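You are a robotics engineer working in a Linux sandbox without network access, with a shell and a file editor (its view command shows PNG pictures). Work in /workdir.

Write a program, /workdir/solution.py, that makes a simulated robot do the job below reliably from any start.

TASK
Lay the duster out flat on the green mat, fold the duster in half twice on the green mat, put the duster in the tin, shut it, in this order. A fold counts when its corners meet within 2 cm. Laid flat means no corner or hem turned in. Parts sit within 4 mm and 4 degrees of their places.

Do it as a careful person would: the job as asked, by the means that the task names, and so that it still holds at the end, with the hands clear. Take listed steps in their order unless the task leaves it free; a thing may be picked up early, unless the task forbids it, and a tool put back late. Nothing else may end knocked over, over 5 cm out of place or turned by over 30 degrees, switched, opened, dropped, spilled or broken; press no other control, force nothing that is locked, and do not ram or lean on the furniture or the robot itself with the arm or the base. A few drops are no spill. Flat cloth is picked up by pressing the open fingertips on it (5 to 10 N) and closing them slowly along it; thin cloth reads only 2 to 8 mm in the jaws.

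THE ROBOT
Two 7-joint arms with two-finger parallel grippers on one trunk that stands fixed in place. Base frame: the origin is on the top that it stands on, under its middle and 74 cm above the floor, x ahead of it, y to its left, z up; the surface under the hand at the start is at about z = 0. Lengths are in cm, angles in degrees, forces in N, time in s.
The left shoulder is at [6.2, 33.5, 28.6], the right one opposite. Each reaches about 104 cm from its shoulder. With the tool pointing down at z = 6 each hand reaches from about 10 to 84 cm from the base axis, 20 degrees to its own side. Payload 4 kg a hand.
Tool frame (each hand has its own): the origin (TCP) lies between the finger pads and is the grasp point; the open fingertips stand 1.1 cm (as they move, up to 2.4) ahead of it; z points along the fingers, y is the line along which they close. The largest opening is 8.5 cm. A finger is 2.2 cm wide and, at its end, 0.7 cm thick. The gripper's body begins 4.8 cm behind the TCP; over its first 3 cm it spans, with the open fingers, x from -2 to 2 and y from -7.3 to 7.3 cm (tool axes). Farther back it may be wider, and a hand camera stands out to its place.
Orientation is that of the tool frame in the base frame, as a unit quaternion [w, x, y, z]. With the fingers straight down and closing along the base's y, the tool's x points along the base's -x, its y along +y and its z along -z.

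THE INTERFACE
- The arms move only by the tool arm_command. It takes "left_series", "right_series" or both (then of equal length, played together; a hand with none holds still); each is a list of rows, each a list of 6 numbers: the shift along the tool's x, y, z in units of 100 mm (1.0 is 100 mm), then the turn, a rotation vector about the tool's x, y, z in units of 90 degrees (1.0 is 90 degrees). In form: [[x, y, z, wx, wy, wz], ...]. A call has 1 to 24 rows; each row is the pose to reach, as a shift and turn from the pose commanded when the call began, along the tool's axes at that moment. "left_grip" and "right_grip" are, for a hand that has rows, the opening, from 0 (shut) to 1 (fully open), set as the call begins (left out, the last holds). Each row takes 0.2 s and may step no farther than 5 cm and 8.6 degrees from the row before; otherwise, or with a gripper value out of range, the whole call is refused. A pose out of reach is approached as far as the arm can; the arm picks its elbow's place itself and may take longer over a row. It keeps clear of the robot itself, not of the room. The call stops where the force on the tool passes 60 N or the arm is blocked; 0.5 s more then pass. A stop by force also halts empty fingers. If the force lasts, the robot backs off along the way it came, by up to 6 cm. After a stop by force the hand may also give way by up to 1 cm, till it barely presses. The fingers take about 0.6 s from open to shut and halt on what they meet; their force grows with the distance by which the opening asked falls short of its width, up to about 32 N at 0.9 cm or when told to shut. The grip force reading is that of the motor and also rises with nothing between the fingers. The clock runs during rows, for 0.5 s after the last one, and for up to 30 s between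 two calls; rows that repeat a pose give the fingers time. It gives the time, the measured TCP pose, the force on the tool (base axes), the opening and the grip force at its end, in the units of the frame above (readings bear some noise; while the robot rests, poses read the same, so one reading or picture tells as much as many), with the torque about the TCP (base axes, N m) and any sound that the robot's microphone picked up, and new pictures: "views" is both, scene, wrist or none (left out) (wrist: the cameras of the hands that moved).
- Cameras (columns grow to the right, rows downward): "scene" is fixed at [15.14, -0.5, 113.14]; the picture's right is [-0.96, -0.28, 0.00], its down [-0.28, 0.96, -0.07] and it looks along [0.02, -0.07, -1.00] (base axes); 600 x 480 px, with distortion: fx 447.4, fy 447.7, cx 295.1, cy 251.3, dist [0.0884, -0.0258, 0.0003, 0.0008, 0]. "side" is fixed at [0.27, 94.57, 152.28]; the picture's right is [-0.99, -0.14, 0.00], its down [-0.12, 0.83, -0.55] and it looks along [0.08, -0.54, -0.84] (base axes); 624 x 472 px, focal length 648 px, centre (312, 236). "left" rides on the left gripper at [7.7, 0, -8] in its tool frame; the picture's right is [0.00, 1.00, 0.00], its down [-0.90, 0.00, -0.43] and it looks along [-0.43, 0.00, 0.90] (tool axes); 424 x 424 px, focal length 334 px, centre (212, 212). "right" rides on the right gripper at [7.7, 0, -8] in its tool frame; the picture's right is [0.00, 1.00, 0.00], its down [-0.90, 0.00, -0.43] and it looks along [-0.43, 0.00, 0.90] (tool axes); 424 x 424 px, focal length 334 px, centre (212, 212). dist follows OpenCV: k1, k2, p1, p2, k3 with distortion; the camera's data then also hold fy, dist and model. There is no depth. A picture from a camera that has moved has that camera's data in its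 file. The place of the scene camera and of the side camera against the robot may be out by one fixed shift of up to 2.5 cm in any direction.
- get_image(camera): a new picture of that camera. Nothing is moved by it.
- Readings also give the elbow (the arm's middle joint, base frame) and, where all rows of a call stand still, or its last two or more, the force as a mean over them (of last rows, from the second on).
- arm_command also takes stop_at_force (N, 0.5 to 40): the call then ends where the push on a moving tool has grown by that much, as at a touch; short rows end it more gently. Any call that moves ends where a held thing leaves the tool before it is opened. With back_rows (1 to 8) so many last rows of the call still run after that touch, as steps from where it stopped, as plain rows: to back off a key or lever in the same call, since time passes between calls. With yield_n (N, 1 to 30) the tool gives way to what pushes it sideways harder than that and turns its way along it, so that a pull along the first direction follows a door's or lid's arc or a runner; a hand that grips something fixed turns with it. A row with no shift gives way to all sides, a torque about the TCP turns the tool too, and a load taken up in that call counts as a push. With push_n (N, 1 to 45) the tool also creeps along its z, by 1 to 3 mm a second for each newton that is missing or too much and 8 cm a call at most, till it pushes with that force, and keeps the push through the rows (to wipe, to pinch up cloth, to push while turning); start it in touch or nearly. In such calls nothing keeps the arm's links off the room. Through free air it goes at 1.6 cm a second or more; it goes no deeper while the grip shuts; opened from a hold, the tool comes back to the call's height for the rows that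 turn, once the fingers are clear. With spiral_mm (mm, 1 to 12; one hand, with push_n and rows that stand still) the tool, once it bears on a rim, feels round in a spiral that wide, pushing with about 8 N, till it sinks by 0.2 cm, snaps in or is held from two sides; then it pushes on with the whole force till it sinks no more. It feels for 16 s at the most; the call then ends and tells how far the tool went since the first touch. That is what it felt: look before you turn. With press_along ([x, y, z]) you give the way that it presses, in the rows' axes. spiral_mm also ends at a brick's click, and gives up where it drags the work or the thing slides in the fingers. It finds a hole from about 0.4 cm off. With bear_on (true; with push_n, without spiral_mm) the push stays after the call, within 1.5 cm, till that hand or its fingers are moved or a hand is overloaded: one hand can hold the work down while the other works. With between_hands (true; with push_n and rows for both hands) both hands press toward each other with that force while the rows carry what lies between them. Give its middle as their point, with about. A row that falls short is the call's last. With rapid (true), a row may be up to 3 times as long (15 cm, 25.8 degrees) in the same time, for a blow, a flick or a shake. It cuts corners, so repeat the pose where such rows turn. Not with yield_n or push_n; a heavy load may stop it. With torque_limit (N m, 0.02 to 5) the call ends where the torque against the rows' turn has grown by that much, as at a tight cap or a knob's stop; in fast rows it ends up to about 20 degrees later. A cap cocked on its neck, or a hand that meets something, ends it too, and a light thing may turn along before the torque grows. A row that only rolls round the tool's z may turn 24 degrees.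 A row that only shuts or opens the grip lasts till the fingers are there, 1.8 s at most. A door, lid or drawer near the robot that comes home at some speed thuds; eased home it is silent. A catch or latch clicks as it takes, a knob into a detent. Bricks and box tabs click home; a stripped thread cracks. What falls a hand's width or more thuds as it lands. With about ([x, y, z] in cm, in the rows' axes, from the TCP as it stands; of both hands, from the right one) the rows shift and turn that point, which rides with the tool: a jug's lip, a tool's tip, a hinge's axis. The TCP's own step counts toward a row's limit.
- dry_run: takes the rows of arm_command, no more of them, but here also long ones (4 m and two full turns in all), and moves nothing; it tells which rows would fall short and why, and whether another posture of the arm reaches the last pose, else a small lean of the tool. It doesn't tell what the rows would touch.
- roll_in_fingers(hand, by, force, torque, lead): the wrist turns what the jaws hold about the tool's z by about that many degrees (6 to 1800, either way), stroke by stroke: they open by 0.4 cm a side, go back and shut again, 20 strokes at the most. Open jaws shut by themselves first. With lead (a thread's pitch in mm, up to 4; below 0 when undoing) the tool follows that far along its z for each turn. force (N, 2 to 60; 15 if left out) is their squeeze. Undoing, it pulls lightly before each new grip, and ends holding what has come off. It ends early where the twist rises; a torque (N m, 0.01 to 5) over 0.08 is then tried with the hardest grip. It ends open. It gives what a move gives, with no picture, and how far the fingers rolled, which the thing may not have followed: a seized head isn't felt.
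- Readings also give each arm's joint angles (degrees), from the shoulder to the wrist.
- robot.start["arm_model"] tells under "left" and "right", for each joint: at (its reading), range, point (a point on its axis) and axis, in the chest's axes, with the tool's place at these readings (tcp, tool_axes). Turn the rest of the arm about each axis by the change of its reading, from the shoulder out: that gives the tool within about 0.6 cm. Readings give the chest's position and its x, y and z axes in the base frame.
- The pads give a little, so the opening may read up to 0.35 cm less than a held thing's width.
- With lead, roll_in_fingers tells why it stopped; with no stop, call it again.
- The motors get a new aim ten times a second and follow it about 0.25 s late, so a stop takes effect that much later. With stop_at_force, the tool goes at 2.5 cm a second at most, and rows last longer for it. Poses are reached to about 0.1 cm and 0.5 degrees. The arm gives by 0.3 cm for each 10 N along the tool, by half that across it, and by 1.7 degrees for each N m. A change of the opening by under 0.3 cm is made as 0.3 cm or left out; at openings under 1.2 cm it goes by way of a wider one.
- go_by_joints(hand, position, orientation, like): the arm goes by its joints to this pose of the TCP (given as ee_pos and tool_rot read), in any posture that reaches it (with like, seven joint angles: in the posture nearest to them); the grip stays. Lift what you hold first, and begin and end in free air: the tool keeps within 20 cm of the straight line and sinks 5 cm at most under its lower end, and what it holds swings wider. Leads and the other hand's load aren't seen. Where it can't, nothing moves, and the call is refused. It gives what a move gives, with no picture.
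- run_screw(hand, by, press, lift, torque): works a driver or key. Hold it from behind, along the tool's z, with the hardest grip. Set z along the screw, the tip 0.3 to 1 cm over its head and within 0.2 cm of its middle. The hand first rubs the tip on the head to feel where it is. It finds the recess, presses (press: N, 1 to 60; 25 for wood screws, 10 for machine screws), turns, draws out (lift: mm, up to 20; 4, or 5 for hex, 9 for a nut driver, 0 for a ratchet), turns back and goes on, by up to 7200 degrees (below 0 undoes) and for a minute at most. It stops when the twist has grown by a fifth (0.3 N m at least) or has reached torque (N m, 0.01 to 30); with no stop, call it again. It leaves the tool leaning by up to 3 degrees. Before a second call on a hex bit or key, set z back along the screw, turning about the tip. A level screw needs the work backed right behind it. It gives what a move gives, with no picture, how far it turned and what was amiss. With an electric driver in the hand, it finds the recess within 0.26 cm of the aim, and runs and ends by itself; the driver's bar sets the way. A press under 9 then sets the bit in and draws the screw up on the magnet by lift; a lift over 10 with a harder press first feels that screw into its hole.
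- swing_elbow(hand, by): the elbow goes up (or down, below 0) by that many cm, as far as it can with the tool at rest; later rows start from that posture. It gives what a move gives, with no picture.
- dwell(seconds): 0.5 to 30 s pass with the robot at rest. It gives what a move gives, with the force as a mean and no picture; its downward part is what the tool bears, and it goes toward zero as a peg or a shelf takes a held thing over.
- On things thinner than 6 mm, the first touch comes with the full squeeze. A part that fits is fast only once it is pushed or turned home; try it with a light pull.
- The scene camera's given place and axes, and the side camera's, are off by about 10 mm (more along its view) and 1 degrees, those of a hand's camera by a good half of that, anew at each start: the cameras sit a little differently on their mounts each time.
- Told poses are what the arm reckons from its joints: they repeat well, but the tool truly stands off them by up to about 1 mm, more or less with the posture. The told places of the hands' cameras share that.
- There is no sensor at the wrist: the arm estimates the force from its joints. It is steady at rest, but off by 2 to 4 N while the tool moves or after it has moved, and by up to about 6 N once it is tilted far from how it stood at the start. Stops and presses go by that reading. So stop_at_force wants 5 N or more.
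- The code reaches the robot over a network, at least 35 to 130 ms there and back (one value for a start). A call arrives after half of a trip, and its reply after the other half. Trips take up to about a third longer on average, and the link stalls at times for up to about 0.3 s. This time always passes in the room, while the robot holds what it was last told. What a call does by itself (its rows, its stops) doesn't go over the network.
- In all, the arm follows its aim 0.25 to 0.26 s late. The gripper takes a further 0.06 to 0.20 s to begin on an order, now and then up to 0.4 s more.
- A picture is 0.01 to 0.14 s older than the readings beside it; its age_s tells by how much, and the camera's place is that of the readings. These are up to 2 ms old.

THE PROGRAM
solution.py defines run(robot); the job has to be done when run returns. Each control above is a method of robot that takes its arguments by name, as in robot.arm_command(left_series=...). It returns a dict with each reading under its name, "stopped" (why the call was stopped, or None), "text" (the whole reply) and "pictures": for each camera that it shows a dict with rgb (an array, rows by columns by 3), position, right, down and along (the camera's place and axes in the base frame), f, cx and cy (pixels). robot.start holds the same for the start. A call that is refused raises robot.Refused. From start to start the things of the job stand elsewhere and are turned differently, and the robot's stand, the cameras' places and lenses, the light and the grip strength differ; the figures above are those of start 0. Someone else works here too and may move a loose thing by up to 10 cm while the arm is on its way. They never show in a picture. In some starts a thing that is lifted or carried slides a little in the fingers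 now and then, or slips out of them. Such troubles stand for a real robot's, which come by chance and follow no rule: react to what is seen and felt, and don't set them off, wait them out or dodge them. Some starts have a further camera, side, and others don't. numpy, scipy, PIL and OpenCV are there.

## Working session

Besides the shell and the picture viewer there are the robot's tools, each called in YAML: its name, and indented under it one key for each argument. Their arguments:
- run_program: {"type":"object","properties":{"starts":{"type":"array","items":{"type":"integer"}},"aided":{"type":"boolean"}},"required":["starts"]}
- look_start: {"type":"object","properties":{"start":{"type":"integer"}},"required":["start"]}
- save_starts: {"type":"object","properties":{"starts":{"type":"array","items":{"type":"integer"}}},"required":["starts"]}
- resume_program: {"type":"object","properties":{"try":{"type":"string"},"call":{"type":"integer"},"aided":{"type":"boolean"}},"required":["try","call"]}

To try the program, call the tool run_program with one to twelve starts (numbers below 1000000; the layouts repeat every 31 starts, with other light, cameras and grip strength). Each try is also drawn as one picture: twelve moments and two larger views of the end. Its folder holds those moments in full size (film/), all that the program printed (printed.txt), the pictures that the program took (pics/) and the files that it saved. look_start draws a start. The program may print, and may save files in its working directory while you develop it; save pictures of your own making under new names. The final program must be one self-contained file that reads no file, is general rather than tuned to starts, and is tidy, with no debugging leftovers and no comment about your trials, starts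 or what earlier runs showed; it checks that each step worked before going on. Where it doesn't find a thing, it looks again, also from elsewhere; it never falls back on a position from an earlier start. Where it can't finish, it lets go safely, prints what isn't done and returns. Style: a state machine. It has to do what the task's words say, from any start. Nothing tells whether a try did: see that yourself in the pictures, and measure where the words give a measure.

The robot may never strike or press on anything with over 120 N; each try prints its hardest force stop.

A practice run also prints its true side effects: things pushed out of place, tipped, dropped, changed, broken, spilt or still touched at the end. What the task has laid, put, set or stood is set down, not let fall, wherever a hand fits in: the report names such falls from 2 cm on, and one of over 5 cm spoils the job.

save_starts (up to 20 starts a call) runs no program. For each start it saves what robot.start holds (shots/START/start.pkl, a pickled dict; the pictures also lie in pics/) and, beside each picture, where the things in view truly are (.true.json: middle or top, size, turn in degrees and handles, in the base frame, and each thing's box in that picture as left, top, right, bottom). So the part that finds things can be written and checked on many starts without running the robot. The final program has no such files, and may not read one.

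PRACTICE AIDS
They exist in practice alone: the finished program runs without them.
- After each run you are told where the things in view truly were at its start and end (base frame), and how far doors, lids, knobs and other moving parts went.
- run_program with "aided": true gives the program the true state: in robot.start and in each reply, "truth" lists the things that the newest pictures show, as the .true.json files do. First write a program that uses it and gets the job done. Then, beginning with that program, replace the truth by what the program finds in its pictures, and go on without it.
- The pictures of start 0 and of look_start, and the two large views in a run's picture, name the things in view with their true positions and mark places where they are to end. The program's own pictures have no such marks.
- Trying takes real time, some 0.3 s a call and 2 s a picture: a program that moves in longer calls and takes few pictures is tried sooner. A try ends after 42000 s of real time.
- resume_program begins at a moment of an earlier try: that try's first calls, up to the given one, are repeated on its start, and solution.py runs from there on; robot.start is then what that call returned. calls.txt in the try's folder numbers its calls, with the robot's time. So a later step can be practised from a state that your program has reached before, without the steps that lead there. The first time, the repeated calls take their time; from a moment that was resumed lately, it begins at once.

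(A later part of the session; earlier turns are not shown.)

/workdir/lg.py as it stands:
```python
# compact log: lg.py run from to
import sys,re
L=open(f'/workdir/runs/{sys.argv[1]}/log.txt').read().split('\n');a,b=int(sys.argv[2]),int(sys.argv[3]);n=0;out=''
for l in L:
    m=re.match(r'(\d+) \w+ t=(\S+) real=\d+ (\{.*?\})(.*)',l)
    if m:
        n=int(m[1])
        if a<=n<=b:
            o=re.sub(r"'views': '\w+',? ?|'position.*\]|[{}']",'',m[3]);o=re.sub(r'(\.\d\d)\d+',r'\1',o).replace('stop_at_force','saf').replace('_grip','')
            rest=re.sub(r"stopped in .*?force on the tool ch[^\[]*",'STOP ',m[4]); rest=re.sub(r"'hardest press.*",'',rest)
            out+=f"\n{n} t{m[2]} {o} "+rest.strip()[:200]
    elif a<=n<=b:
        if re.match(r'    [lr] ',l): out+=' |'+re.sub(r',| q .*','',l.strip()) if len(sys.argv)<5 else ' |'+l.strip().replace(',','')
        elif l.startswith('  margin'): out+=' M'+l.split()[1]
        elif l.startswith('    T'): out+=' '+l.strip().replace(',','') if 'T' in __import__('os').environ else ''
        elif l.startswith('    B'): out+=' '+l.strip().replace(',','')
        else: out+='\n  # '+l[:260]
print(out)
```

resume_program:
  try: "032_start10"
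  call: 123
  aided: true

```text
start 10: the program ran to its end; ended at 313 s after 34 calls; force stops 0; side effects: none; picture: runs/033_start10/film.png
truly, at the start (base frame, cm): duster middle [7.4, -15.2, 1.6], its own corners [[7.5, -13.6, 0.1], [4.7, -24.4, 0.4], [7.4, -26.1, 0.1], [15.8, -4.5, 0.1]], 36% lying open; green mat top [15.0, 17.0, 0.2], turned -90.0 degrees; tin top [42.0, -10.4, 0.4], turned 20.0 degrees; tin middle [42.0, -10.4, 2.5], turned 20.0 degrees; tin lid middle [32.5, -38.0, 1.8], turned -82.0 degrees
truly, at the end (base frame, cm): duster middle [21.3, 27.5, 1.7], its own corners [[24.7, 31.1, 5.4], [22.9, 17.2, 0.3], [18.4, 38.7, 2.3], [22.6, 32.4, 0.3]], 23% lying open; green mat top [15.0, 17.0, 0.2], turned -90.0 degrees; tin top [50.1, -18.3, 0.4], turned 20.0 degrees; tin middle [50.1, -18.3, 2.5], turned 20.0 degrees; tin lid middle [32.5, -38.0, 1.8], turned -82.0 degrees; red battery cover middle [17.5, 64.0, 2.4], turned -90.0 degrees; inner frame middle [17.5, 64.0, 2.4], turned -90.0 degrees; red faceplate middle [17.5, 64.0, 1.9], turned -90.0 degrees; keypad phone leaflet middle [43.4, 64.0, 13.3], turned -90.0 degrees; new screen middle [24.0, 46.5, 1.3], turned -90.0 degrees; screen rest middle [23.5, 46.5, 0.6], turned -90.0 degrees; yellow scrap tray middle [8.0, 45.5, 1.3], turned -90.0 degrees
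```

```bash
cd /workdir; T=1 python3 lg.py 033_start10 1 40 | cut -c1-230; cat v.py z.py
```

```text
1 t261.0   |l [26.13 39.61 24.21] F [-0.1 0.3 -0.4] w 2.28 0.2
2 t264.9   |l [20.13 62.02 28.38] F [-1.1 -1.1 -0.5] w 2.28 0.0
3 t267.9 hand: right,   |r [23.06 10.14 37.88] F [0.9 0.9 -0.6] w 2.28 0.1
4 t269.2 right: 1.0  |r [23.08 10.14 37.85] F [0.5 -0.9 -1.6] w 8.51 0.0
5 t270.0   |r [23.09 10.14 37.87] F [0.6 -0.8 -1.6] w 8.51 0.1 T [[33.6 17.6 0.3] [22.9 16.9 0.3] [22.5 35.7 1.1] [32.4 24.4 0.8]] top 4.7 open 0.28 B tin [50.1 -18.3 2.5] 20.0 0 B tin lid [32.5 -38.0 1.8] -82.0 0
  # == find_duster [.] -> Outline(a0.269 open1.00 [Tip([25.2, 14.7] 87 q0.70) Tip([27.7, 15.7] 118 q0.00) Tip([33.6, 17.6] 129 q0.99) Tip([34.5, 22.4] -157 q0.95) Tip([31.9, 25.2] -139 q0.03) Tip([22.5, 36.0] -115 q0.97) Tip([14.6
6 t272.3 right: 0.70  |r [26.81 14.95 13.69] F [1.4 -1.4 0.8] w 6.04 0.0
7 t273.0   |r [26.8 14.9 13.73] F [1.4 -0.9 0.8] w 6.04 0.0 T [[33.6 17.6 0.3] [22.9 16.9 0.3] [22.5 35.7 1.1] [32.4 24.4 0.8]] top 4.7 open 0.28 B tin [50.1 -18.3 2.5] 20.0 0 B tin lid [32.5 -38.0 1.8] -82.0 0
  # == hover [. right [30.8, 17.7, 0.5, 35.4, 0.0, 0.0] 6.00] -> Outline(a0.148 open0.52 [Tip([24.1, 14.5] 76 q0.49) Tip([27.2, 15.4] 115 q0.00) Tip([33.6, 17.5] 132 q0.85)])
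  # edge [30.8, 17.7] [30.8  17.75]
8 t274.8 right: 0.70  |r [29.57 19.49 3.38] F [0.9 0.3 1.1] w 6.04 0.1
9 t276.2 saf: 5 STOP |r [29.52 19.56 2.4] F [1.8 0.2 2.0] w 6.04 0.3
10 t277.2 push_n: 9.1  |r [29.5 19.53 2.3] F [0.8 0.4 6.2] M [-0.13 0.4 0.25] w 6.08 1.5
11 t278.8 push_n: 9.1  |r [30.01 18.93 2.34] F [2.1 -5.5 9.0] M [-0.43 -0.08 0.1] w 6.19 3.7
12 t280.1 push_n: 9.1  |r [29.85 19.18 2.22] F [0.9 -3.9 9.3] M [-0.46 0.09 0.04] w 6.16 3.4
  # == tilt_onto_mat [. right [-0.6, 0.8] 9.10] -> 0.55
13 t281.5 right: 0.53, push_n: 9.1  |r [29.54 19.71 2.61] F [3.5 -8.1 11.3] M [-0.6 -0.08 0.03] w 4.71 6.2 T [[35.0 18.5 0.1] [22.9 16.9 0.3] [22.6 35.6 1.1] [32.4 24.7 0.8]] top 4.5 open 0.29 B tin [50.1 -18.3 2.5] 20.0 0 B tin l
  #    pinz 0.74 tilt -6.1 slip -0.32 M3.6
14 t283.9 push_n: 9.1  |r [28.11 21.21 2.69] F [-0.7 1.6 3.9] M [-0.05 0.16 0.05] w 4.71 1.3 T [[33.6 18.1 0.3] [22.8 16.9 0.3] [22.6 35.6 1.1] [32.1 24.6 1.4]] top 4.4 open 0.27 B tin [50.1 -18.3 2.5] 20.0 0 B tin lid [32.5 -38.0
  #    pinz 0.83 tilt 23.5 slip 0.46 M-4.0
15 t286.2 push_n: 9.1 ["right hand out of reach, approached as far as the arm can: row 5 (row 5: the arm would meet the robot's body; short by 0.2 cm and 3.0 degrees)"] |r [28.11 21.55 2.62] F [0.2 -1.3 8.7] M [-0.23 0.41 0.04] w 
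  #    pinz -0.4 tilt 39.1 slip -0.18 M-4.0
16 t286.9 right: 0.45, push_n: 9.1 stopped in row 1 (left hand): the arm was blocked (arm near the other arm); the commanded pose is now the meas ['stops so far: 1'] |r [28.1 21.54 2.75] F [0.3 0.7 -0.7] M [-0.72 0.02 -0.06] w 3.8
  #    pinz -0.88 tilt 39.2 slip -0.6 M-4.0
17 t287.8 right: 0.36, push_n: 9.1 stopped in row 1 (left hand): the arm was blocked (arm near the other arm); the commanded pose is now the meas ['stops so far: 2'] |r [28.08 21.59 2.74] F [0.3 -0.8 0.5] M [-0.47 0.03 0.09] w 2.8
  #    pinz -0.57 tilt 39.2 slip -0.96 M0.1
18 t289.6 push_n: 9.1 ['stops so far: 2'] |r [28.04 21.84 2.2] F [0.5 -2.5 9.8] M [-0.17 0.23 0.22] w 3.04 1.4 T [[32.3 18.5 0.6] [22.8 16.9 0.3] [22.6 35.6 1.0] [31.3 24.6 2.5]] top 4.5 open 0.25 B tin [50.1 -18.3 2.5] 20.0 0 B t
  #    pinz -0.36 tilt 20.3 slip 0.34 M2.6
19 t291.9 right: 0.27, push_n: 9.1 ['stops so far: 2'] |r [28.64 20.93 2.79] F [0.3 -2.2 12.8] M [-0.06 -0.02 0.11] w 2.28 0.1 T [[33.6 18.6 0.3] [22.8 16.9 0.3] [22.6 35.6 1.1] [32.0 24.5 1.8]] top 4.5 open 0.26 B tin [50.1 -18.3
  #    pinz -0.67 tilt -0.4 slip -0.2
20 t293.3 right: 0.16, push_n: 9.1 ['stops so far: 2'] |r [28.51 21.16 2.81] F [4.2 -5.4 7.7] M [0.13 0.03 0.19] w 1.37 1.6 T [[32.9 18.8 0.3] [22.8 16.9 0.3] [22.6 35.6 1.0] [31.7 24.8 1.9]] top 4.5 open 0.25 B tin [50.1 -18.3 2.
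  #    pinz 0.52 tilt 0.3 slip -0.42
21 t294.5 right: 0.05, push_n: 5.1 ['stops so far: 2'] |r [28.11 21.5 2.88] F [4.0 -3.1 5.2] M [0.03 0.17 0.16] w 0.4 3.4
22 t295.8 right: 0.0, push_n: 4.1 ['stops so far: 2'] |r [28.01 21.54 2.9] F [4.1 -1.4 3.3] M [-0.01 0.32 0.17] w 0.29 38.5
23 t296.6  ['stops so far: 2'] |r [28.01 21.54 2.9] F [4.2 -1.3 3.5] w 0.29 38.9 T [[31.8 19.2 0.3] [22.8 16.9 0.3] [22.6 35.6 1.0] [31.0 25.2 2.3]] top 4.4 open 0.25 B tin [50.1 -18.3 2.5] 20.0 0 B tin lid [32.5 -38.0 1.8] -82.0 
24 t298.6  ['stops so far: 2'] |r [24.75 26.15 7.26] F [0.8 0.0 0.9] w 0.25 38.8 T [[29.1 24.2 4.9] [22.8 16.9 0.3] [22.6 35.5 1.1] [25.8 30.4 5.5]] top 7.6 open 0.23 B tin [50.1 -18.3 2.5] 20.0 0 B tin lid [32.5 -38.0 1.8] -82.0 
25 t299.9  ['right hand out of reach, approached as far as the arm can: row 4 (row 4: the arm would meet the other arm; short by 0.4 cm and 1.0 degrees)', 'stops so far: 2'] |r [22.28 29.81 5.06] F [0.1 -0.1 0.6] w 0.25 38.7 T [[2
26 t301.4  ['stops so far: 2'] |r [22.03 30.18 3.91] F [1.7 1.3 0.4] w 0.25 38.8
27 t302.7 saf: 5 STOP ['stops so far: 2'] |r [22.08 30.24 3.35] F [0.9 -0.2 2.2] w 0.25 38.7
28 t304.0 right: 0.23, push_n: 5.1 ['stops so far: 2'] |r [21.56 30.86 3.31] F [0.1 -0.5 2.2] M [0.05 0.1 0.11] w 1.96 0.2 T [[26.1 29.4 3.8] [22.5 17.7 1.7] [22.1 36.1 1.7] [22.4 32.6 0.5]] top 6.2 open 0.19 B tin [50.1 -18.3 2.5
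  #    pinz 1.05 tilt 0.0 slip 0.03
29 t305.4 right: 0.41, push_n: 5.1 ['stops so far: 2'] |r [21.24 31.53 3.12] F [2.0 -1.3 5.4] M [-0.04 0.17 0.11] w 3.55 0.0
  #    pinz 1.02 tilt -0.3 slip 0.11
30 t306.8 right: 0.58, push_n: 5.1 ['stops so far: 2'] |r [20.65 32.16 2.82] F [1.1 -0.8 4.0] M [-0.24 0.07 0.15] w 5.07 0.9 T [[25.6 29.7 4.4] [22.5 17.8 1.8] [19.3 36.0 3.5] [22.6 32.5 0.3]] top 6.2 open 0.2 B tin [50.1 -18.3 2.
  #    pinz 0.94 tilt 0.1 slip -0.0
31 t308.1 right: 0.76, push_n: 5.1 ['stops so far: 2'] |r [20.31 32.72 2.43] F [2.2 -1.7 3.8] M [-0.19 0.12 0.14] w 6.59 0.9
  #    pinz 0.83 tilt -0.1 slip 0.11
32 t309.7  ['stops so far: 2'] |r [20.29 32.74 12.21] F [1.5 0.2 -0.7] w 6.55 0.2 M1.9
33 t312.1 right: 1.0 ['stops so far: 2'] |r [19.65 24.65 37.83] F [-0.4 0.5 -2.2] w 8.51 0.1
34 t312.8  ['stops so far: 2'] |r [19.68 24.69 37.83] F [-0.9 -0.1 -1.3] w 8.51 0.0 T [[24.7 31.1 5.4] [22.9 17.2 0.3] [18.4 38.7 2.3] [22.6 32.4 0.3]] top 5.8 open 0.23 B tin [50.1 -18.3 2.5] 20.0 0 B tin lid [32.5 -38.0 1.8] -82
  # == find_duster [.] -> Outline(a0.216 open1.00 [Tip([26.1, 15.8] 123 q0.51) Tip([27.3, 33.3] -165 q0.20) Tip([18.3, 38.8] -91 q0.41) Tip([23.5, 16.9] 51 q0.01)])
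  # 
# v.py cols H run:n:cam ...   (cam: l r s d)
import sys;from ld import *
cols,H=int(sys.argv[1]),int(sys.argv[2]);ims=[];C=dict(l='left',r='right',s='scene',d='side')
run=None
for a in sys.argv[3:]:
    if '_' in a: run=a;continue
    n=int(a.rstrip('lrsdw'))
    for c in a.lstrip('0123456789'):
        P=ld(run,n)['pictures'];im=P[C.get(c) or [k for k in P if k in('left','right')][0]]['rgb'][:,:,::-1]
        im=cv2.resize(im,(int(im.shape[1]*H/im.shape[0]),H),interpolation=cv2.INTER_AREA if H<im.shape[0] else cv2.INTER_CUBIC)
        cv2.putText(im,f'{run[:3]}.{run[9:]} {n}{c}',(3,14),0,.5,(0,0,255),1);ims.append(im)
rows=[np.hstack(ims[i:i+cols]) for i in range(0,len(ims),cols)]
W=max(r.shape[1] for r in rows)
cv2.imwrite('/workdir/m.png',np.vstack([np.pad(r,((0,0),(0,W-r.shape[1]),(0,0))) for r in rows]))
# z.py cols run n n ... : zoom on the jaws
import sys;from ld import *
cols=int(sys.argv[1]);ims=[]
for a in sys.argv[2:]:
    if '_' in a: run=a;continue
    d=ld(run,int(a));P=d['pictures'];c=[k for k in P if k in('left','right')][0]
    im=cv2.resize(P[c]['rgb'][170:424,105:320,::-1],None,fx=1.85,fy=1.85,interpolation=cv2.INTER_CUBIC)
    im=np.uint8(255*(im/255.)**.7)
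    cv2.putText(im,f"{run[:3]}.{run[9:]} {a} w{d[c+'_grip_width']}",(3,14),0,.5,(0,0,255),1);ims.append(im)
while len(ims)%cols: ims.append(0*ims[0])
cv2.imwrite('/workdir/m.png',np.vstack([np.hstack(ims[i:i+cols]) for i in range(0,len(ims),cols)]))
```

```bash
cd /workdir && grep -H "STATE fold_twice" runs/032_start*/log.txt | cut -c1-100; python3 t18.py 032 | cut -c1-200; ls runs/032_start10/*.pk
```

```text
runs/032_start10/log.txt:STATE fold_twice after call 123 t 260.5
runs/032_start11/log.txt:STATE fold_twice after call 138 t 275.4
runs/032_start12/log.txt:STATE fold_twice after call 169 t 356.1
runs/032_start13/log.txt:STATE fold_twice after call 272 t 533.3
runs/032_start16/log.txt:STATE fold_twice after call 151 t 313.4
runs/032_start17/log.txt:STATE fold_twice after call 141 t 301.2
runs/032_start18/log.txt:STATE fold_twice after call 136 t 297.5
runs/032_start20/log.txt:STATE fold_twice after call 144 t 294.6
runs/032_start21/log.txt:STATE fold_twice after call 150 t 310.8
runs/032_start22/log.txt:STATE fold_twice after call 128 t 281.5
runs/032_start7/log.txt:STATE fold_twice after call 130 t 274.2
runs/032_start9/log.txt:STATE fold_twice after call 164 t 351.6
runs/032_start7
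  flat@103 0.98 z[0.3, 1.9, 1.3, 0.3]
  f1@130 [1.4 2.7]
     tilt  0.39
     pinch  True w0.35
     tilt  0.36
     pinch  True w0.43
  check_folds@172 max3.4 xy3.4 z[0.9, 1.8, 1.3, 1.6] top3.4
  S0
     tilt  0.67
     pinch  True w0.47
     tilt  0.62
     pinch  True w0.74
     tilt  0.70
     pinch  True w0.74
  check_tin@258 max3.8 xy3.1 z[0.5, 1.2, 0.5, 2.9] top4.3
runs/032_start9
  flat@136 0.98 z[0.3, 1.7, 1.3, 0.5]
  f1@164 [1.  1.9]
     tilt  0.32
     pinch  True w0.43
  check_folds@188 max2.5 xy2.0 z[0.9, 1.8, 1.5, 2.4] top2.4
  S1
     tilt  0.60
     pinch  True w0.68
     tilt  0.65
     pinch  True w0.43
     tilt  0.76
     pinch  True w0.51
  check_tin@268 max2.9 xy2.4 z[0.5, 2.2, 2.4, 2.0] top3.1
runs/032_start10
  flat@96 0.99 z[0.5, 0.3, 0.8, 0.3]
  f1@123 [0.3 0.7]
     tilt  0.30
     pinch  True w0.4
     tilt  0.37
     pinch  True w0.32
     tilt  0.35
     pinch  True w0.44
  check_folds@184 max3.0 xy2.6 z[0.3, 0.4, 1.8, 2.2] top2.5
  S2
     tilt  0.55
     pinch  True w0.51
     tilt  0.63
     pinch  True w0.68
     tilt  0.68
     pinch  True w0.68
  check_tin@264 max4.0 xy4.0 z[0.5, 0.6, 1.2, 1.6] top2.7
runs/032_start11
  flat@111 0.97 z[0.3, 1.5, 1.5, 0.3]
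  f1@138 [1.6 1.6]
     tilt  0.34
     pinch  True w0.43
  check_folds@162 max2.4 xy2.0 z[0.4, 1.7, 1.4, 1.8] top2.8
  S3
     pinch  True w0.55
  check_tin@214 max2.4 xy2.0 z[1.4, 1.5, 2.3, 3.7] top4.1
runs/032_start12
  flat@142 1.0 z[0.3, 1.8, 1.2, 0.3]
  f1@169 [1.  1.6]
     tilt  0.38
     pinch  True w0.47
  check_folds@194 max2.3 xy2.2 z[0.3, 0.6, 0.8, 2.3] top2.3
  S0
     tilt  0.53
     pinch  True w1.12
  check_tin@238 max3.2 xy3.2 z[0.5, 0.5, 0.5, 1.2] top2.8
runs/032_start13
  flat@245 0.94 z[0.3, 1.7, 0.3, 1.3]
  f1@272 [0.8 1.2]
     tilt  0.49
     pinch  True w0.24
     tilt  0.54
     pinch  True w0.32
     tilt  0.60
     pinch  True w0.24
  check_folds@331 max22.9 xy22.9 z[0.3, 0.3, 2.5, 1.1] top3.2
runs/032_start16
  PRINT spread: the duster slipped out of the fingers
  flat@123 0.96 z[0.3, 1.7, 1.4, 0.3]
  f1@151 [1.1 2.4]
     tilt  0.22
     pinch  True w0.27
     tilt  0.37
     pinch  True w0.68
  check_folds@194 max15.5 xy15.5 z[0.5, 2.0, 0.7, 0.3] top4.0
  S2
     tilt  0.65
     pinch  True w0.42
     tilt  0.61
     pinch  True w0.42
     tilt  0.71
     pinch  True w0.42
  check_tin@275 max14.0 xy13.6 z[0.8, 2.3, 1.0, 4.2] top4.6
runs/032_start17
  flat@114 0.99 z[0.3, 1.8, 1.2, 0.3]
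  f1@141 [1.2 2.5]
     tilt  0.31
     pinch  True w0.68
  check_folds@166 max4.1 xy4.0 z[0.4, 1.6, 2.1, 1.2] top2.7
  S3
     pinch  True w0.43
  check_tin@208 max3.4 xy3.3 z[0.5, 1.0, 2.5, 2.0] top4.2
runs/032_start18
  flat@109 0.97 z[1.4, 1.1, 1.0, 0.3]
  f1@136 [0.7 1.2]
     tilt  0.29
     pinch  True w0.96
  check_folds@162 max3.4 xy3.4 z[0.3, 0.5, 0.9, 1.1] top3.6
  S0
     tilt  0.74
     pinch  True w0.64
     tilt  0.67
     pinch  True w0.67
     tilt  0.77
     pinch  True w0.67
  check_tin@249 max2.9 xy2.8 z[0.5, 0.5, 0.5, 1.2] top3.1
runs/032_start20
  flat@117 0.97 z[0.9, 1.9, 1.4, 0.5]
  f1@144 [1.8 2.7]
     tilt  0.34
     pinch  True w0.43
  check_folds@169 max6.9 xy5.8 z[0.3, 2.1, 3.3, 3.9] top3.9
  S1
     tilt  0.59
     pinch  True w0.59
     tilt  0.69
     pinch  True w0.59
     tilt  0.76
     pinch  True w0.59
  check_tin@250 max4.1 xy3.8 z[0.5, 2.4, 2.3, 2.2] top3.6
runs/032_start21
  flat@123 0.97 z[0.6, 0.3, 1.3, 0.3]
  f1@150 [0.3 1.1]
     tilt  0.22
     pinch  True w0.4
     tilt  0.35
     pinch  True w0.4
     tilt  0.38
     pinch  True w0.4
  check_folds@211 max6.0 xy4.1 z[0.3, 0.4, 1.3, 4.6] top4.6
  S2
     tilt  0.64
     pinch  True w0.68
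     tilt  0.69
     pinch  True w0.65
     tilt  0.72
     pinch  True w0.68
  check_tin@300 max2.4 xy2.3 z[0.5, 0.7, 1.0, 1.1] top2.7
runs/032_start22
  flat@101 0.97 z[0.9, 1.3, 1.1, 0.3]
  f1@128 [1.3 2.4]
     tilt  0.24
     pinch  True w0.44
  check_folds@153 max3.9 xy3.7 z[0.3, 1.5, 1.3, 1.5] top2.6
  S3
     pinch  True w0.44
  check_tin@195 max4.3 xy3.6 z[0.5, 2.3, 2.6, 2.9] top4.6
runs/032_start10/state000.pk
runs/032_start10/state021.pk
runs/032_start10/state030.pk
runs/032_start10/state032.pk
runs/032_start10/state050.pk
runs/032_start10/state084.pk
runs/032_start10/state094.pk
runs/032_start10/state096.pk
runs/032_start10/state123.pk
runs/032_start10/state184.pk
runs/032_start10/state189.pk
runs/032_start10/state198.pk
runs/032_start10/state200.pk
runs/032_start10/state264.pk
```

```bash
cd /workdir && T=1 python3 lg.py 032_start10 119 127 | cut -c1-230; ls runs/033_start10 runs/033_start10/pics | head -40; head -5 runs/033_start10/calls.txt | cut -c1-200; sed -n '118,126p' runs/032_start10/calls.txt | cut -c1-200; sed -n '118,126p' runs/033_start10/calls.txt | cut -c1-200
```

```text
119 t248.0   |l [28.04 23.87 17.26] F [-0.3 -0.3 0.9] w 0.21 39.4 |r [13.09 6.07 17.34] F [0.4 0.5 -0.4] w 0.21 38.8 T [[13.6 3.1 2.6] [12.2 4.5 2.5] [29.2 25.8 2.5] [30.6 25.0 2.7]] top 16.1 open 0.11 B tin [50.1 -18.3 2.5] 20.0 
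120 t253.4   |l [12.08 26.02 15.5] F [-1.5 -0.2 0.4] w 0.21 38.2 |r [11.65 3.59 15.82] F [-0.5 -0.1 0.4] w 0.21 39.0
121 t257.6   |l [30.45 26.71 3.16] F [0.0 0.2 0.8] w 0.21 38.6 |r [30.42 3.52 2.94] F [0.3 0.3 -2.1] w 0.21 38.6 T [[17.0 1.4 0.3] [17.0 1.6 0.5] [17.0 28.9 1.0] [17.1 29.3 0.4]] top 2.2 open 0.5 B tin [50.1 -18.3 2.5] 20.0 0 B ti
  # >> release [Pair(c0.2 along90 {right:Tip([3.0, 12.0] 18 q0.00) left:Tip([29.2, 20.6] 198 q0.00)} {left:[27.3, 20.0, 0.4, -161.8, 3.8, 1.3] right:[4.9, 12.7, 0.3, 18.2, 1.9, 0.6]})]
122 t259.2 left: 0.27, right: 0.27  |l [30.5 26.71 3.19] F [0.2 -0.1 0.9] w 2.32 0.0 |r [30.43 3.53 3.07] F [-0.4 -0.3 -1.4] w 2.32 0.0 T [[17.0 1.4 0.3] [17.0 1.6 0.5] [17.0 28.9 1.0] [17.1 29.3 0.4]] top 1.7 open 0.5 B tin [50.1
123 t260.5   |l [30.5 26.7 13.2] F [-0.2 -0.5 -0.5] w 2.32 0.2 |r [30.39 3.51 13.04] F [0.2 1.1 0.0] w 2.32 0.0 T [[17.0 1.4 0.3] [17.0 1.6 0.5] [17.0 28.9 1.0] [17.1 29.3 0.4]] top 1.7 open 0.5 B tin [50.1 -18.3 2.5] 20.0 0 B tin
  # STATE fold_twice after call 123 t 260.5 M2.2
124 t264.1   |l [25.08 42.9 20.3] F [-0.7 -0.2 -0.2] w 2.32 0.0
125 t267.1   |l [19.92 62.0 28.33] F [0.3 -0.2 0.2] w 2.32 0.1
126 t268.1   |r [30.39 3.49 18.2] F [0.5 -0.3 -0.3] w 2.32 0.1
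127 t270.7 hand: right,   |r [24.37 9.94 37.85] F [1.6 1.6 0.1] w 2.32 0.0
runs/033_start10:
calls.txt
film
film.png
log.txt
pics
printed.txt
r000.pkl
r005.pkl
r007.pkl
r013.pkl
r014.pkl
r015.pkl
r016.pkl
r017.pkl
r018.pkl
r019.pkl
r020.pkl
r023.pkl
r024.pkl
r025.pkl
r028.pkl
r030.pkl
r034.pkl
solution.py
state000.pk

runs/033_start10/pics:
154_left.json
154_left.png
154_right.json
154_right.png
154_scene.json
154_scene.png
159_right.json
159_right.png
162_right.json
162_right.png
168_right.json
168_right.png
1 8.2 s go_by_joints
2 8.3 s get_image
3 10.5 s arm_command
4 11.2 s arm_command
5 14.7 s arm_command
118 245.2 s arm_command
119 248.0 s arm_command
120 253.4 s arm_command
121 257.6 s arm_command
122 259.2 s arm_command
123 260.5 s arm_command
124 264.1 s arm_command
125 267.1 s arm_command
126 268.1 s arm_command
118 242.7 s arm_command
119 245.4 s arm_command
120 248.6 s arm_command
121 252.8 s arm_command
122 254.5 s arm_command
123 255.8 s arm_command
124 261.0 s arm_command
125 264.9 s arm_command
126 267.9 s go_by_joints
```

View /workdir/runs/033_start10/film.png

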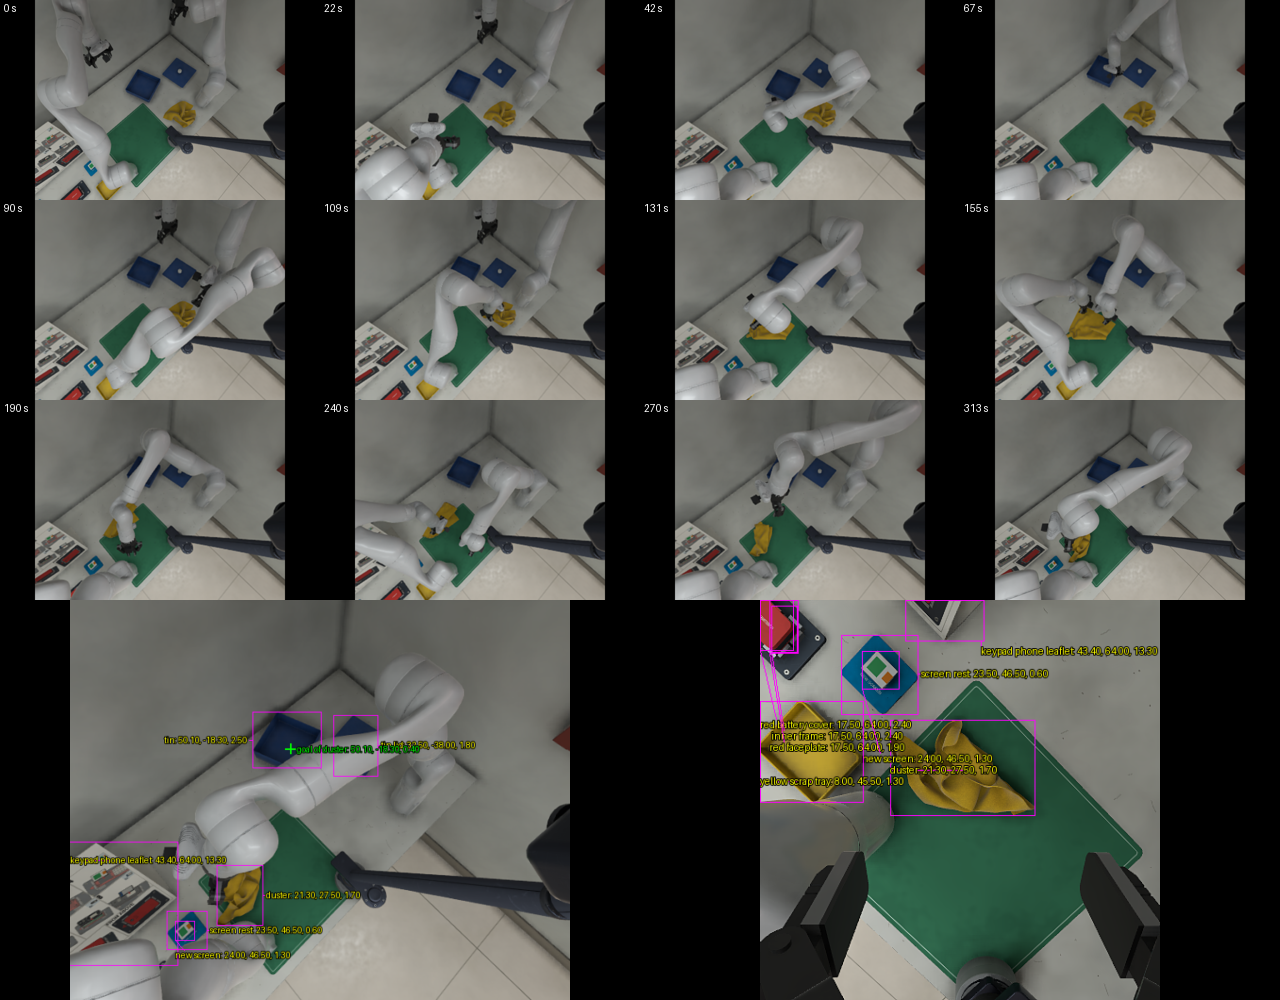

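```bash
cd /workdir && paste <(head -123 runs/032_start10/calls.txt | cut -d' ' -f1,2,4) <(head -123 runs/033_start10/calls.txt | cut -d' ' -f2) | awk '{d=$2-$4; if (d-p>0.05||p-d>0.05) printf "%s %s %s %s d=%.1f\n",$1,$2,$3,$4,d; p=d}'; cat runs/033_start10/printed.txt | head -5; for d in runs/*; do if [ -f $d/calls.txt ] && [ -f $d/log.txt ]; then a=$(wc -l < $d/calls.txt); b=$(grep -c '^[0-9]' $d/log.txt); [ $((a-b)) -gt 5 ] && echo $d $a $b; fi; done | tail -20
```

```text
35 88.8 go_by_joints 89.8 d=-1.0
36 89.5 arm_command 90.6 d=-1.1
37 90.3 arm_command 91.3 d=-1.0
38 95.2 arm_command 96.3 d=-1.1
39 96.0 arm_command 97.0 d=-1.0
41 99.2 arm_command 100.3 d=-1.1
42 100.2 arm_command 101.2 d=-1.0
43 106.2 arm_command 102.6 d=3.6
44 112.1 arm_command 108.6 d=3.5
45 113.3 arm_command 109.7 d=3.6
46 114.0 arm_command 110.5 d=3.5
47 114.8 arm_command 111.2 d=3.6
48 120.4 arm_command 116.9 d=3.5
49 121.8 arm_command 118.2 d=3.6
51 126.8 arm_command 123.3 d=3.5
52 130.2 arm_command 126.6 d=3.6
55 139.0 arm_command 135.6 d=3.4
59 143.9 arm_command 140.4 d=3.5
60 145.4 arm_command 142.0 d=3.4
61 146.8 arm_command 143.3 d=3.5
62 147.9 arm_command 144.5 d=3.4
66 154.6 arm_command 151.3 d=3.3
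70 159.4 arm_command 156.2 d=3.2
71 160.8 arm_command 157.7 d=3.1
72 162.8 arm_command 159.3 d=3.5
73 164.0 arm_command 160.4 d=3.6
76 166.7 arm_command 163.2 d=3.5
77 170.3 arm_command 166.7 d=3.6
78 172.4 arm_command 169.7 d=2.7
81 181.1 arm_command 178.6 d=2.5
83 184.8 arm_command 182.1 d=2.7
84 186.7 arm_command 183.9 d=2.8
85 192.6 arm_command 190.5 d=2.1
86 195.8 arm_command 192.9 d=2.9
87 197.3 arm_command 193.7 d=3.6
89 200.8 arm_command 197.1 d=3.7
91 203.7 arm_command 200.2 d=3.5
92 204.7 arm_command 201.1 d=3.6
93 206.9 arm_command 203.4 d=3.5
94 208.6 arm_command 205.0 d=3.6
96 211.9 arm_command 208.4 d=3.5
97 214.3 arm_command 210.7 d=3.6
98 215.0 arm_command 211.5 d=3.5
99 216.8 arm_command 213.2 d=3.6
100 218.2 arm_command 214.8 d=3.4
102 220.9 arm_command 217.3 d=3.6
103 222.4 arm_command 218.6 d=3.8
104 223.6 arm_command 220.3 d=3.3
108 230.5 arm_command 228.0 d=2.5
109 234.5 arm_command 231.9 d=2.6
110 235.2 arm_command 232.7 d=2.5
111 237.0 arm_command 234.6 d=2.4
112 238.4 arm_command 235.9 d=2.5
113 239.4 arm_command 236.8 d=2.6
114 241.2 arm_command 238.7 d=2.5
115 242.6 arm_command 240.0 d=2.6
116 243.7 arm_command 241.2 d=2.5
117 244.5 arm_command 241.9 d=2.6
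118 245.2 arm_command 242.7 d=2.5
119 248.0 arm_command 245.4 d=2.6
120 253.4 arm_command 248.6 d=4.8
122 259.2 arm_command 254.5 d=4.7
runs/007_start7 20 7
runs/010_start34 70 43
runs/011_start34 50 23
runs/012_start34 60 33
runs/013_start34 53 26
runs/017_start35 121 53
runs/018_start35 180 59
runs/019_start35 138 17
runs/020_start35 147 26
runs/021_start35 141 20
runs/022_start35 130 9
runs/023_start35 145 24
runs/024_start35 173 52
runs/025_start35 163 42
runs/033_start10 157 34
```

```bash
cd /workdir && ls runs | cut -d_ -f1 | uniq -c | tr '\n' ' '; cat dev/fold3.py | cut -c1-220; python3 t18.py 031 | grep -v tilt | cut -c1-120 | grep -E 'runs|f1@|check_folds'; cat st.py
```

```text
      1 003       1 004       4 005       2 006       1 007       4 008       2 009       1 010       1 011       1 012       1 013       6 014       6 015       6 016       1 017       1 018       1 019       1 020       1 021       1 022       1 023       1 024       1 025       9 026       9 027      12 028      12 029      12 030      12 031      12 032       1 033      17 fake 
STARTS=[int(s) for s in '7 9 10 11 12 13 16 17 18 20 21 22'.split()]
def idx(): return STARTS.index(startno()) if startno() in STARTS else startno()%12
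LIMIT.update(t=1000,real=4800)
_drag=Spreader.drag
def drag(self,outline,attempt):
    if attempt or idx()%2==0: return _drag(self,outline,attempt)
    note('>> slide'); mat,arms=self.scene.mat,self.arms; way=unit(mat.yaw+75); P=PRESSING._replace(depth=3.2,opening=1.3,push=7.0); plans=[]
    for tip in outline.tips+[outline.farthest(heading(way))]:
        hand,p,cost=self.hands.nearer_hand(tip,P,[(mat.at(*DRAG_PATH[-1][0]),nearest(mat.yaw-97-tip.inward,0))],'left')
        plans.append((cost-3*tip.quality-tip.place@way,hand,p,tip))
    _,hand,p,tip=min(plans,key=lambda x:x[0]); self.scene.park(OTHER[hand])
    lean=np.hypot(*p[4:]); p=pose(p[:2],.6,p[3],max(lean,14),tip.inward) if p[4:]@unit(tip.inward)>-1 else p
    self.hands.hover(hand,p,P.opening)
    push=arms.bear_on(hand,p,P.opening,P.push)+P.push
    start=arms.where(hand); route,place,facing=[],start[:2],tip.inward
    for spot,z in DRAG_PATH[1:]:
        spot=mat.at(*spot); facing=nearest(heading(place-spot),facing); route.append(turned(start,spot,facing-tip.inward)); place=spot
    rows=arms.trace(arms.steer({hand:route},fixed_end=False),1.3,6)[hand]
    for part in (rows[:3],rows[3:6],rows[6:9],rows[9:12],rows[12:]):
        part=part.copy(); part[:,2]=arms.where(hand)[2]
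        if not arms.press(hand,part,push,views='wrist' if VIEWS else 'none'): break
    self.hands.lift(hand); self.scene.duster=mat.at(11,-2)
Spreader.drag=drag
_ft=Job.fold_twice
def fold_twice(self):
    global AT_STRIP
    LIMIT['look']=1; AT_STRIP=AT_STRIP._replace(layers=[.33,.25,.39][idx()%3]); return _ft(self)
Job.fold_twice=fold_twice
def check_folds(self):
    note('STATE check_folds after call',self.robot.n); dump(self,'check_folds')
    o=self.scene.find_duster(); self.folded_shape(o,FOLDED)
    return 'put_back' if o.area<260 else self.start_over()
Job.check_folds=check_folds
def stow(self):
    note('STATE stow after call',self.robot.n); dump(self,'stow')
    global AT_PACKET
    AT_PACKET=AT_PACKET._replace(layers=[.6,.5,.7][idx()%3]); side=[-90,-90,90,90][idx()%4]; note('>> S%d'%side)
    o=self.scene.find_duster(); stow_packet(self.hands,o,o.fit((FOLDED,FOLDED)).facing(side)); return 'check_tin'
Job.stow=stow
runs/031_start7
  f1@131 [1.2 1.6]
  check_folds@154 max1.7 xy1.5 z[0.8, 1.8, 1.1, 1.2] top2.9
runs/031_start9
runs/031_start10
  f1@269 [2.6 3.3]
  check_folds@291 max2.8 xy2.8 z[0.3, 1.7, 1.3, 1.7] top3.3
runs/031_start11
  f1@281 [1.  1.9]
  check_folds@304 max2.9 xy2.5 z[0.3, 2.0, 1.0, 2.4] top3.6
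runs/031_start12
runs/031_start13
runs/031_start16
  f1@256 [0.4 1.6]
  check_folds@278 max2.1 xy1.1 z[0.9, 0.3, 2.1, 1.3] top2.1
runs/031_start17
runs/031_start18
  f1@157 [1.2 2.3]
  check_folds@210 max2.4 xy2.0 z[0.3, 1.8, 1.7, 1.8] top3.4
runs/031_start20
runs/031_start21
runs/031_start22
# st.py SIZE COLS run[:from-to] ...: top-down picture at each find_duster, labelled with what followed
from off import *
import pickle,os
size,cols=int(sys.argv[1]),int(sys.argv[2]); cx,cy,reach=map(float,os.environ.get('A','20,14,27').split(',')); ims=[]
for run in sys.argv[3:]:
    lo,hi=0,9999
    if ':' in run: run,r=run.split(':'); lo,hi=map(int,r.split('-'))
    st=pickle.load(open(sorted(glob.glob(f'runs/{run}/state*.pk'))[-1],'rb')); items=[]; n=0; pics=[]; last=None
    for l in open(f'runs/{run}/log.txt'):
        m=re.match(r'(\d+) \w+ t=',l)
        if m:
            n=int(m[1])
            if "'wrist'" in l: pics.append(n)
        if l.startswith('STATE'): pics=[]
        if l.startswith('== find_duster'): last=[pics[-1],[],re.search(r'Outline\((a\S+)',l)[1]]; items.append(last)
        if last and re.match(r'>> (drag|lay|tug|\w+)|STATE (fold|check|stow|put)|PRINT',l) and l.split()[1] not in('take','trail','stretch','release','let_go','move_tin'): last[1].append(l.split()[1][:8] if l[0]!='P' else '!')
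    for n,acts,area in items:
        if not lo<=n<=hi: continue
        d=ld(run,n); r=R0(); r.start=d; a=Arms(r); c=[k for k in d['pictures'] if k in HANDS][0]; p=d['pictures'][c]
        s=Sight(p,st['gains'][c],st['fixes'][c],((),()),a.width(c)); s.rgb=p['rgb']; t={t['name']:t for t in d.get('truth',[])}.get('duster')
        o=Outline([s],(cx,cy) if not t or t['centre'][1]>-8 else t['centre'][:2],reach); o.rim=o.rim[:0]
        ims.append(draw(s,o,t and np.array(t['own_corners']),f"{run[9:]}.{n} {t and t['lies_open']} {area} {' '.join(acts)}",size))
    if os.environ.get('R'):
        while len(ims)%cols: ims.append(0*ims[0])
show(ims,cols)
```

```bash
cd /workdir && cat dev/fold2.py | cut -c1-240; grep -l "drape\|def fold_strip2" runs/0[23]*/solution.py | head -30 | tr '\n' ' '; for r in 029 030; do python3 t18.py $r | grep -E 'runs|f1@|check_folds' | tr '\n' ' ' | sed 's/runs/\nruns/g' | cut -c1-170; done
```

```text
STARTS=[int(s) for s in '0 1 2 3 4 5 6 8 14 15 19 23'.split()]
def idx(): return STARTS.index(startno()) if startno() in STARTS else startno()%12
LIMIT.update(t=1000,real=4800)
def side_pic(job):
    if VIEWS and 'side' in job.robot.start['pictures']: job.robot.get_image(camera='side')
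_release=Pair.release
def release(self,ahead=0.0):
    if not ahead or idx()%3==0: return _release(self,ahead)
    a=self.arms; a.hold(HANDS,3,grip=dict.fromkeys(HANDS,2.3)); f=unit(self.along+90)
    if idx()%3==1:
        note('>> W2')
        a.glide({h:[a.where(h)*(1-UP)+pose(d*f,0.7,0) for d in(1.5,5.0)] for h in HANDS},fixed_end=False,step=1.2)
        a.play({h:np.tile(a.where(h),(6,1)) for h in HANDS},push_n=8.0)
        a.hold(HANDS,1)
    else:
        note('>> W3')
        a.glide({h:[a.where(h)*(1-UP)+pose(d*f,z,0) for d,z in((1.0,1.3),(4.0,0.9),(7.5,0.55))] for h in HANDS},fixed_end=False,step=1.2)
    self.hands.lift(*HANDS)
Pair.release=release
if os.path.basename(os.getcwd()).count('start') and idx()%4==3: AT_CORNER=AT_CORNER._replace(still=True)
_flaws=Outline.flaws
def flip(job,outline,strip,lean):
    hands,arms=job.hands,job.arms; way=nearest(strip.yaw,0,180)-90
    tip=Tip(outline.rim_toward(strip.centre,way+180),way,0); far=outline.rim_toward(strip.centre,way)
    hand,p,c=hands.nearer_hand(tip,AT_EDGE,[(far-4.5*unit(way),0)],'left'); job.scene.park(OTHER[hand])
    hands.take(hand,p,tip,AT_EDGE,outline); p=arms.where(hand); end=far-4.8*unit(way)
    route=[pose(p[:2]+s*(end-p[:2]),z,p[3],l*lean,way) for s,z,l in((.08,3.5,-.2),(.3,8,-.1),(.52,10.3,.1),(.78,8.3,.5),(.94,4.8,.9),(1,2.3,1))]
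    hands.carry({hand:route[:3]},step=1.5); side_pic(job); hands.carry({hand:route[3:]},step=1.5); side_pic(job)
    arms.hold([hand],3,grip={hand:2.6},views='both' if VIEWS else 'none')
    arms.glide({hand:[pose(end+d*unit(way),z,p[3],l*lean,way) for d,z,l in((1.5,1.6,.6),(3,1.2,.2),(6,1.1,0))]},fixed_end=False,step=1.2)
    hands.lift(hand); job.scene.duster=strip.centre+7*unit(way); job.crease=way+180
def fold_twice(self):
    note('STATE fold_twice after call',self.robot.n); dump(self,'fold_twice'); LIMIT['look']=1
    o=self.scene.find_duster(); strip=self.folded_shape(o,SIDE); self.crease=0
    if strip is None: return self.start_over()
    tips=[Tip(c,0,0) for c in strip.corners()]; v=[0,1,2,0,3,4,0,2,1,3,0,4][idx()]; note('>> V%d'%v)
    if v==0: fold(self.hands,o,tips,AT_EDGE)
    if v==1: fold(self.hands,o,tips,AT_EDGE,AT_EDGE)
    if v==2: fold(self.hands,o,tips,AT_EDGE._replace(still=False))
    if v==3: flip(self,o,strip,0)
    if v==4: flip(self,o,strip,35)
    return 'check_folds'
Job.fold_twice=fold_twice
def check_folds(self):
    note('STATE check_folds after call',self.robot.n); dump(self,'check_folds')
    o=self.scene.find_duster(); self.folded_shape(o,FOLDED)
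    return 'put_back' if o.area<330 else self.start_over()
Job.check_folds=check_folds
def stow(self):
    note('STATE stow after call',self.robot.n); dump(self,'stow')
    global AT_EDGE
    if idx()%2: AT_EDGE=AT_EDGE._replace(still=False,depth=1.6,opening=5.0)
    o=self.scene.find_duster(); stow_packet(self.hands,o,o.fit((FOLDED,FOLDED)).facing(self.crease)); return 'check_tin'
Job.stow=stow
_spread=Job.spread
def spread(self):
    if self.lays>=2: self.lays=6
    return _spread(self)
Job.spread=spread

runs/029_start7 
runs/029_start9 
runs/029_start10 
runs/029_start11 
runs/029_start12 
runs/029_start13 
runs/029_start16 
runs/029_start17 
runs/029_start18 
runs/029_start20 
runs/029_start21 
runs/029_start22 

runs/030_start0 
runs/030_start1   f1@188 [0.2 1.3]   check_folds@223 max6.3 xy6.1 z[0.6, 1.8, 1.2, 0.3] top3.7 
runs/030_start2   f1@204 [0.3 0.7]   check_folds@245 max18.2 xy18.2 z[0.3, 0.3, 1.3, 0.3] top4.5 
runs/030_start3   f1@200 [0.5 1.4]   check_folds@234 max15.0 xy15.0 z[1.6, 0.3, 0.5, 1.9] top3.5 
runs/030_start4 
runs/030_start5 
runs/030_start6   f1@177 [1.9 3.2]   check_folds@209 max17.8 xy17.8 z[0.3, 0.3, 0.7, 2.1] top3.6 
runs/030_start8   f1@148 [1.2 2.3]   check_folds@177 max17.1 xy17.1 z[0.3, 0.3, 1.3, 1.0] top4.7 
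runs/030_start14   f1@168 [1.2 2. ]   check_folds@203 max4.1 xy3.7 z[0.4, 0.8, 2.1, 0.3] top4.7 
runs/030_start15 
runs/030_start19   f1@129 [1.1 1.7]   check_folds@159 max18.7 xy18.7 z[0.3, 0.3, 1.4, 0.3] top4.6 
runs/030_start23   f1@192 [0.7 1.2]   check_folds@216 max1.0 xy0.8 z[1.0, 1.3, 1.4, 1.8] top2.5 
```

```bash
cd /workdir && A=22,14,19 python3 st.py 300 4 030_start1:186-225 030_start14:166-205 030_start2:240-247 030_start3:230-236 030_start19:155-161 030_start23:212-218; grep -n "def fold(" -A16 dev_030/fold.py | cut -c1-200; grep -n "AT_EDGE" dev_030/hands.py
```

```text
11:def fold(hands, outline, tips, near_pinch, far_pinch=AT_HEM):
12-    """Lifts the duster along its middle line, turns it by a quarter and lays the hanging halves down together."""
13-    mat = hands.scene.mat
14-    corners = np.array([tip.place for tip in tips])
15-    near, *_, far = sorted((corners + np.roll(corners, 1, 0)) / 2, key=lambda middle: middle @ unit(mat.yaw))
16-    along = heading(far - near)
17-    near, far = (outline.rim_toward((near + far) / 2, along + turn) for turn in (180, 0))
18-    end = np.array([mat.size[0] / 2 - MAT_BORDER - FOLD_AHEAD, MAT_BORDER + (SIDE - mat.size[1]) / 2])
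19-    later = {hand: [(mat.at(*end + [0, side * dist(near, far) / 2]), mat.yaw + 90 - along)] for hand, side in zip(HANDS, (1, -1))}
20-    pair = Pair(hands, {"right": Tip(near, along, 0), "left": Tip(far, along + 180, 0)},
21-                {"right": near_pinch, "left": far_pinch}, later)
22-    pair.take(outline)
23-    pair.go([(pair.middle, 15, pair.along, 0), (mat.at(*end - [9, 0]), 15, mat.yaw + 50, -5)])
24-    pair.go([(mat.at(*end - [before, 0]), z, mat.yaw + 90, -lean) for before, z, lean in DRAPE_PATH], step=2.0)
25-    pair.release()
26-    hands.scene.duster = mat.at(*end - [5, 0])
12:AT_EDGE = Pinch(1.4, 4.4, 7.0, 90, True, True)
```

View /workdir/m.png

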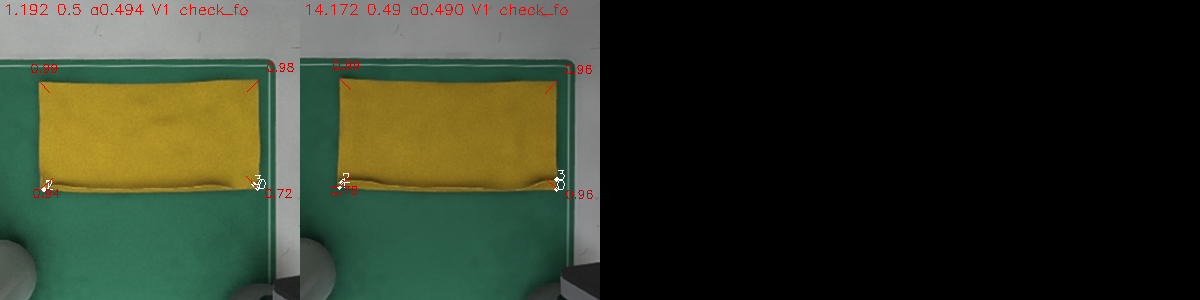

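```bash
cd /workdir && A=22,14,19 python3 st.py 300 4 030_start1:224-232 030_start14:204-212 030_start2:246-252 030_start3:235-242 030_start19:160-166 030_start23:217-222 032_start10:124-131 032_start21:151-158
```

```text
(no output)
```

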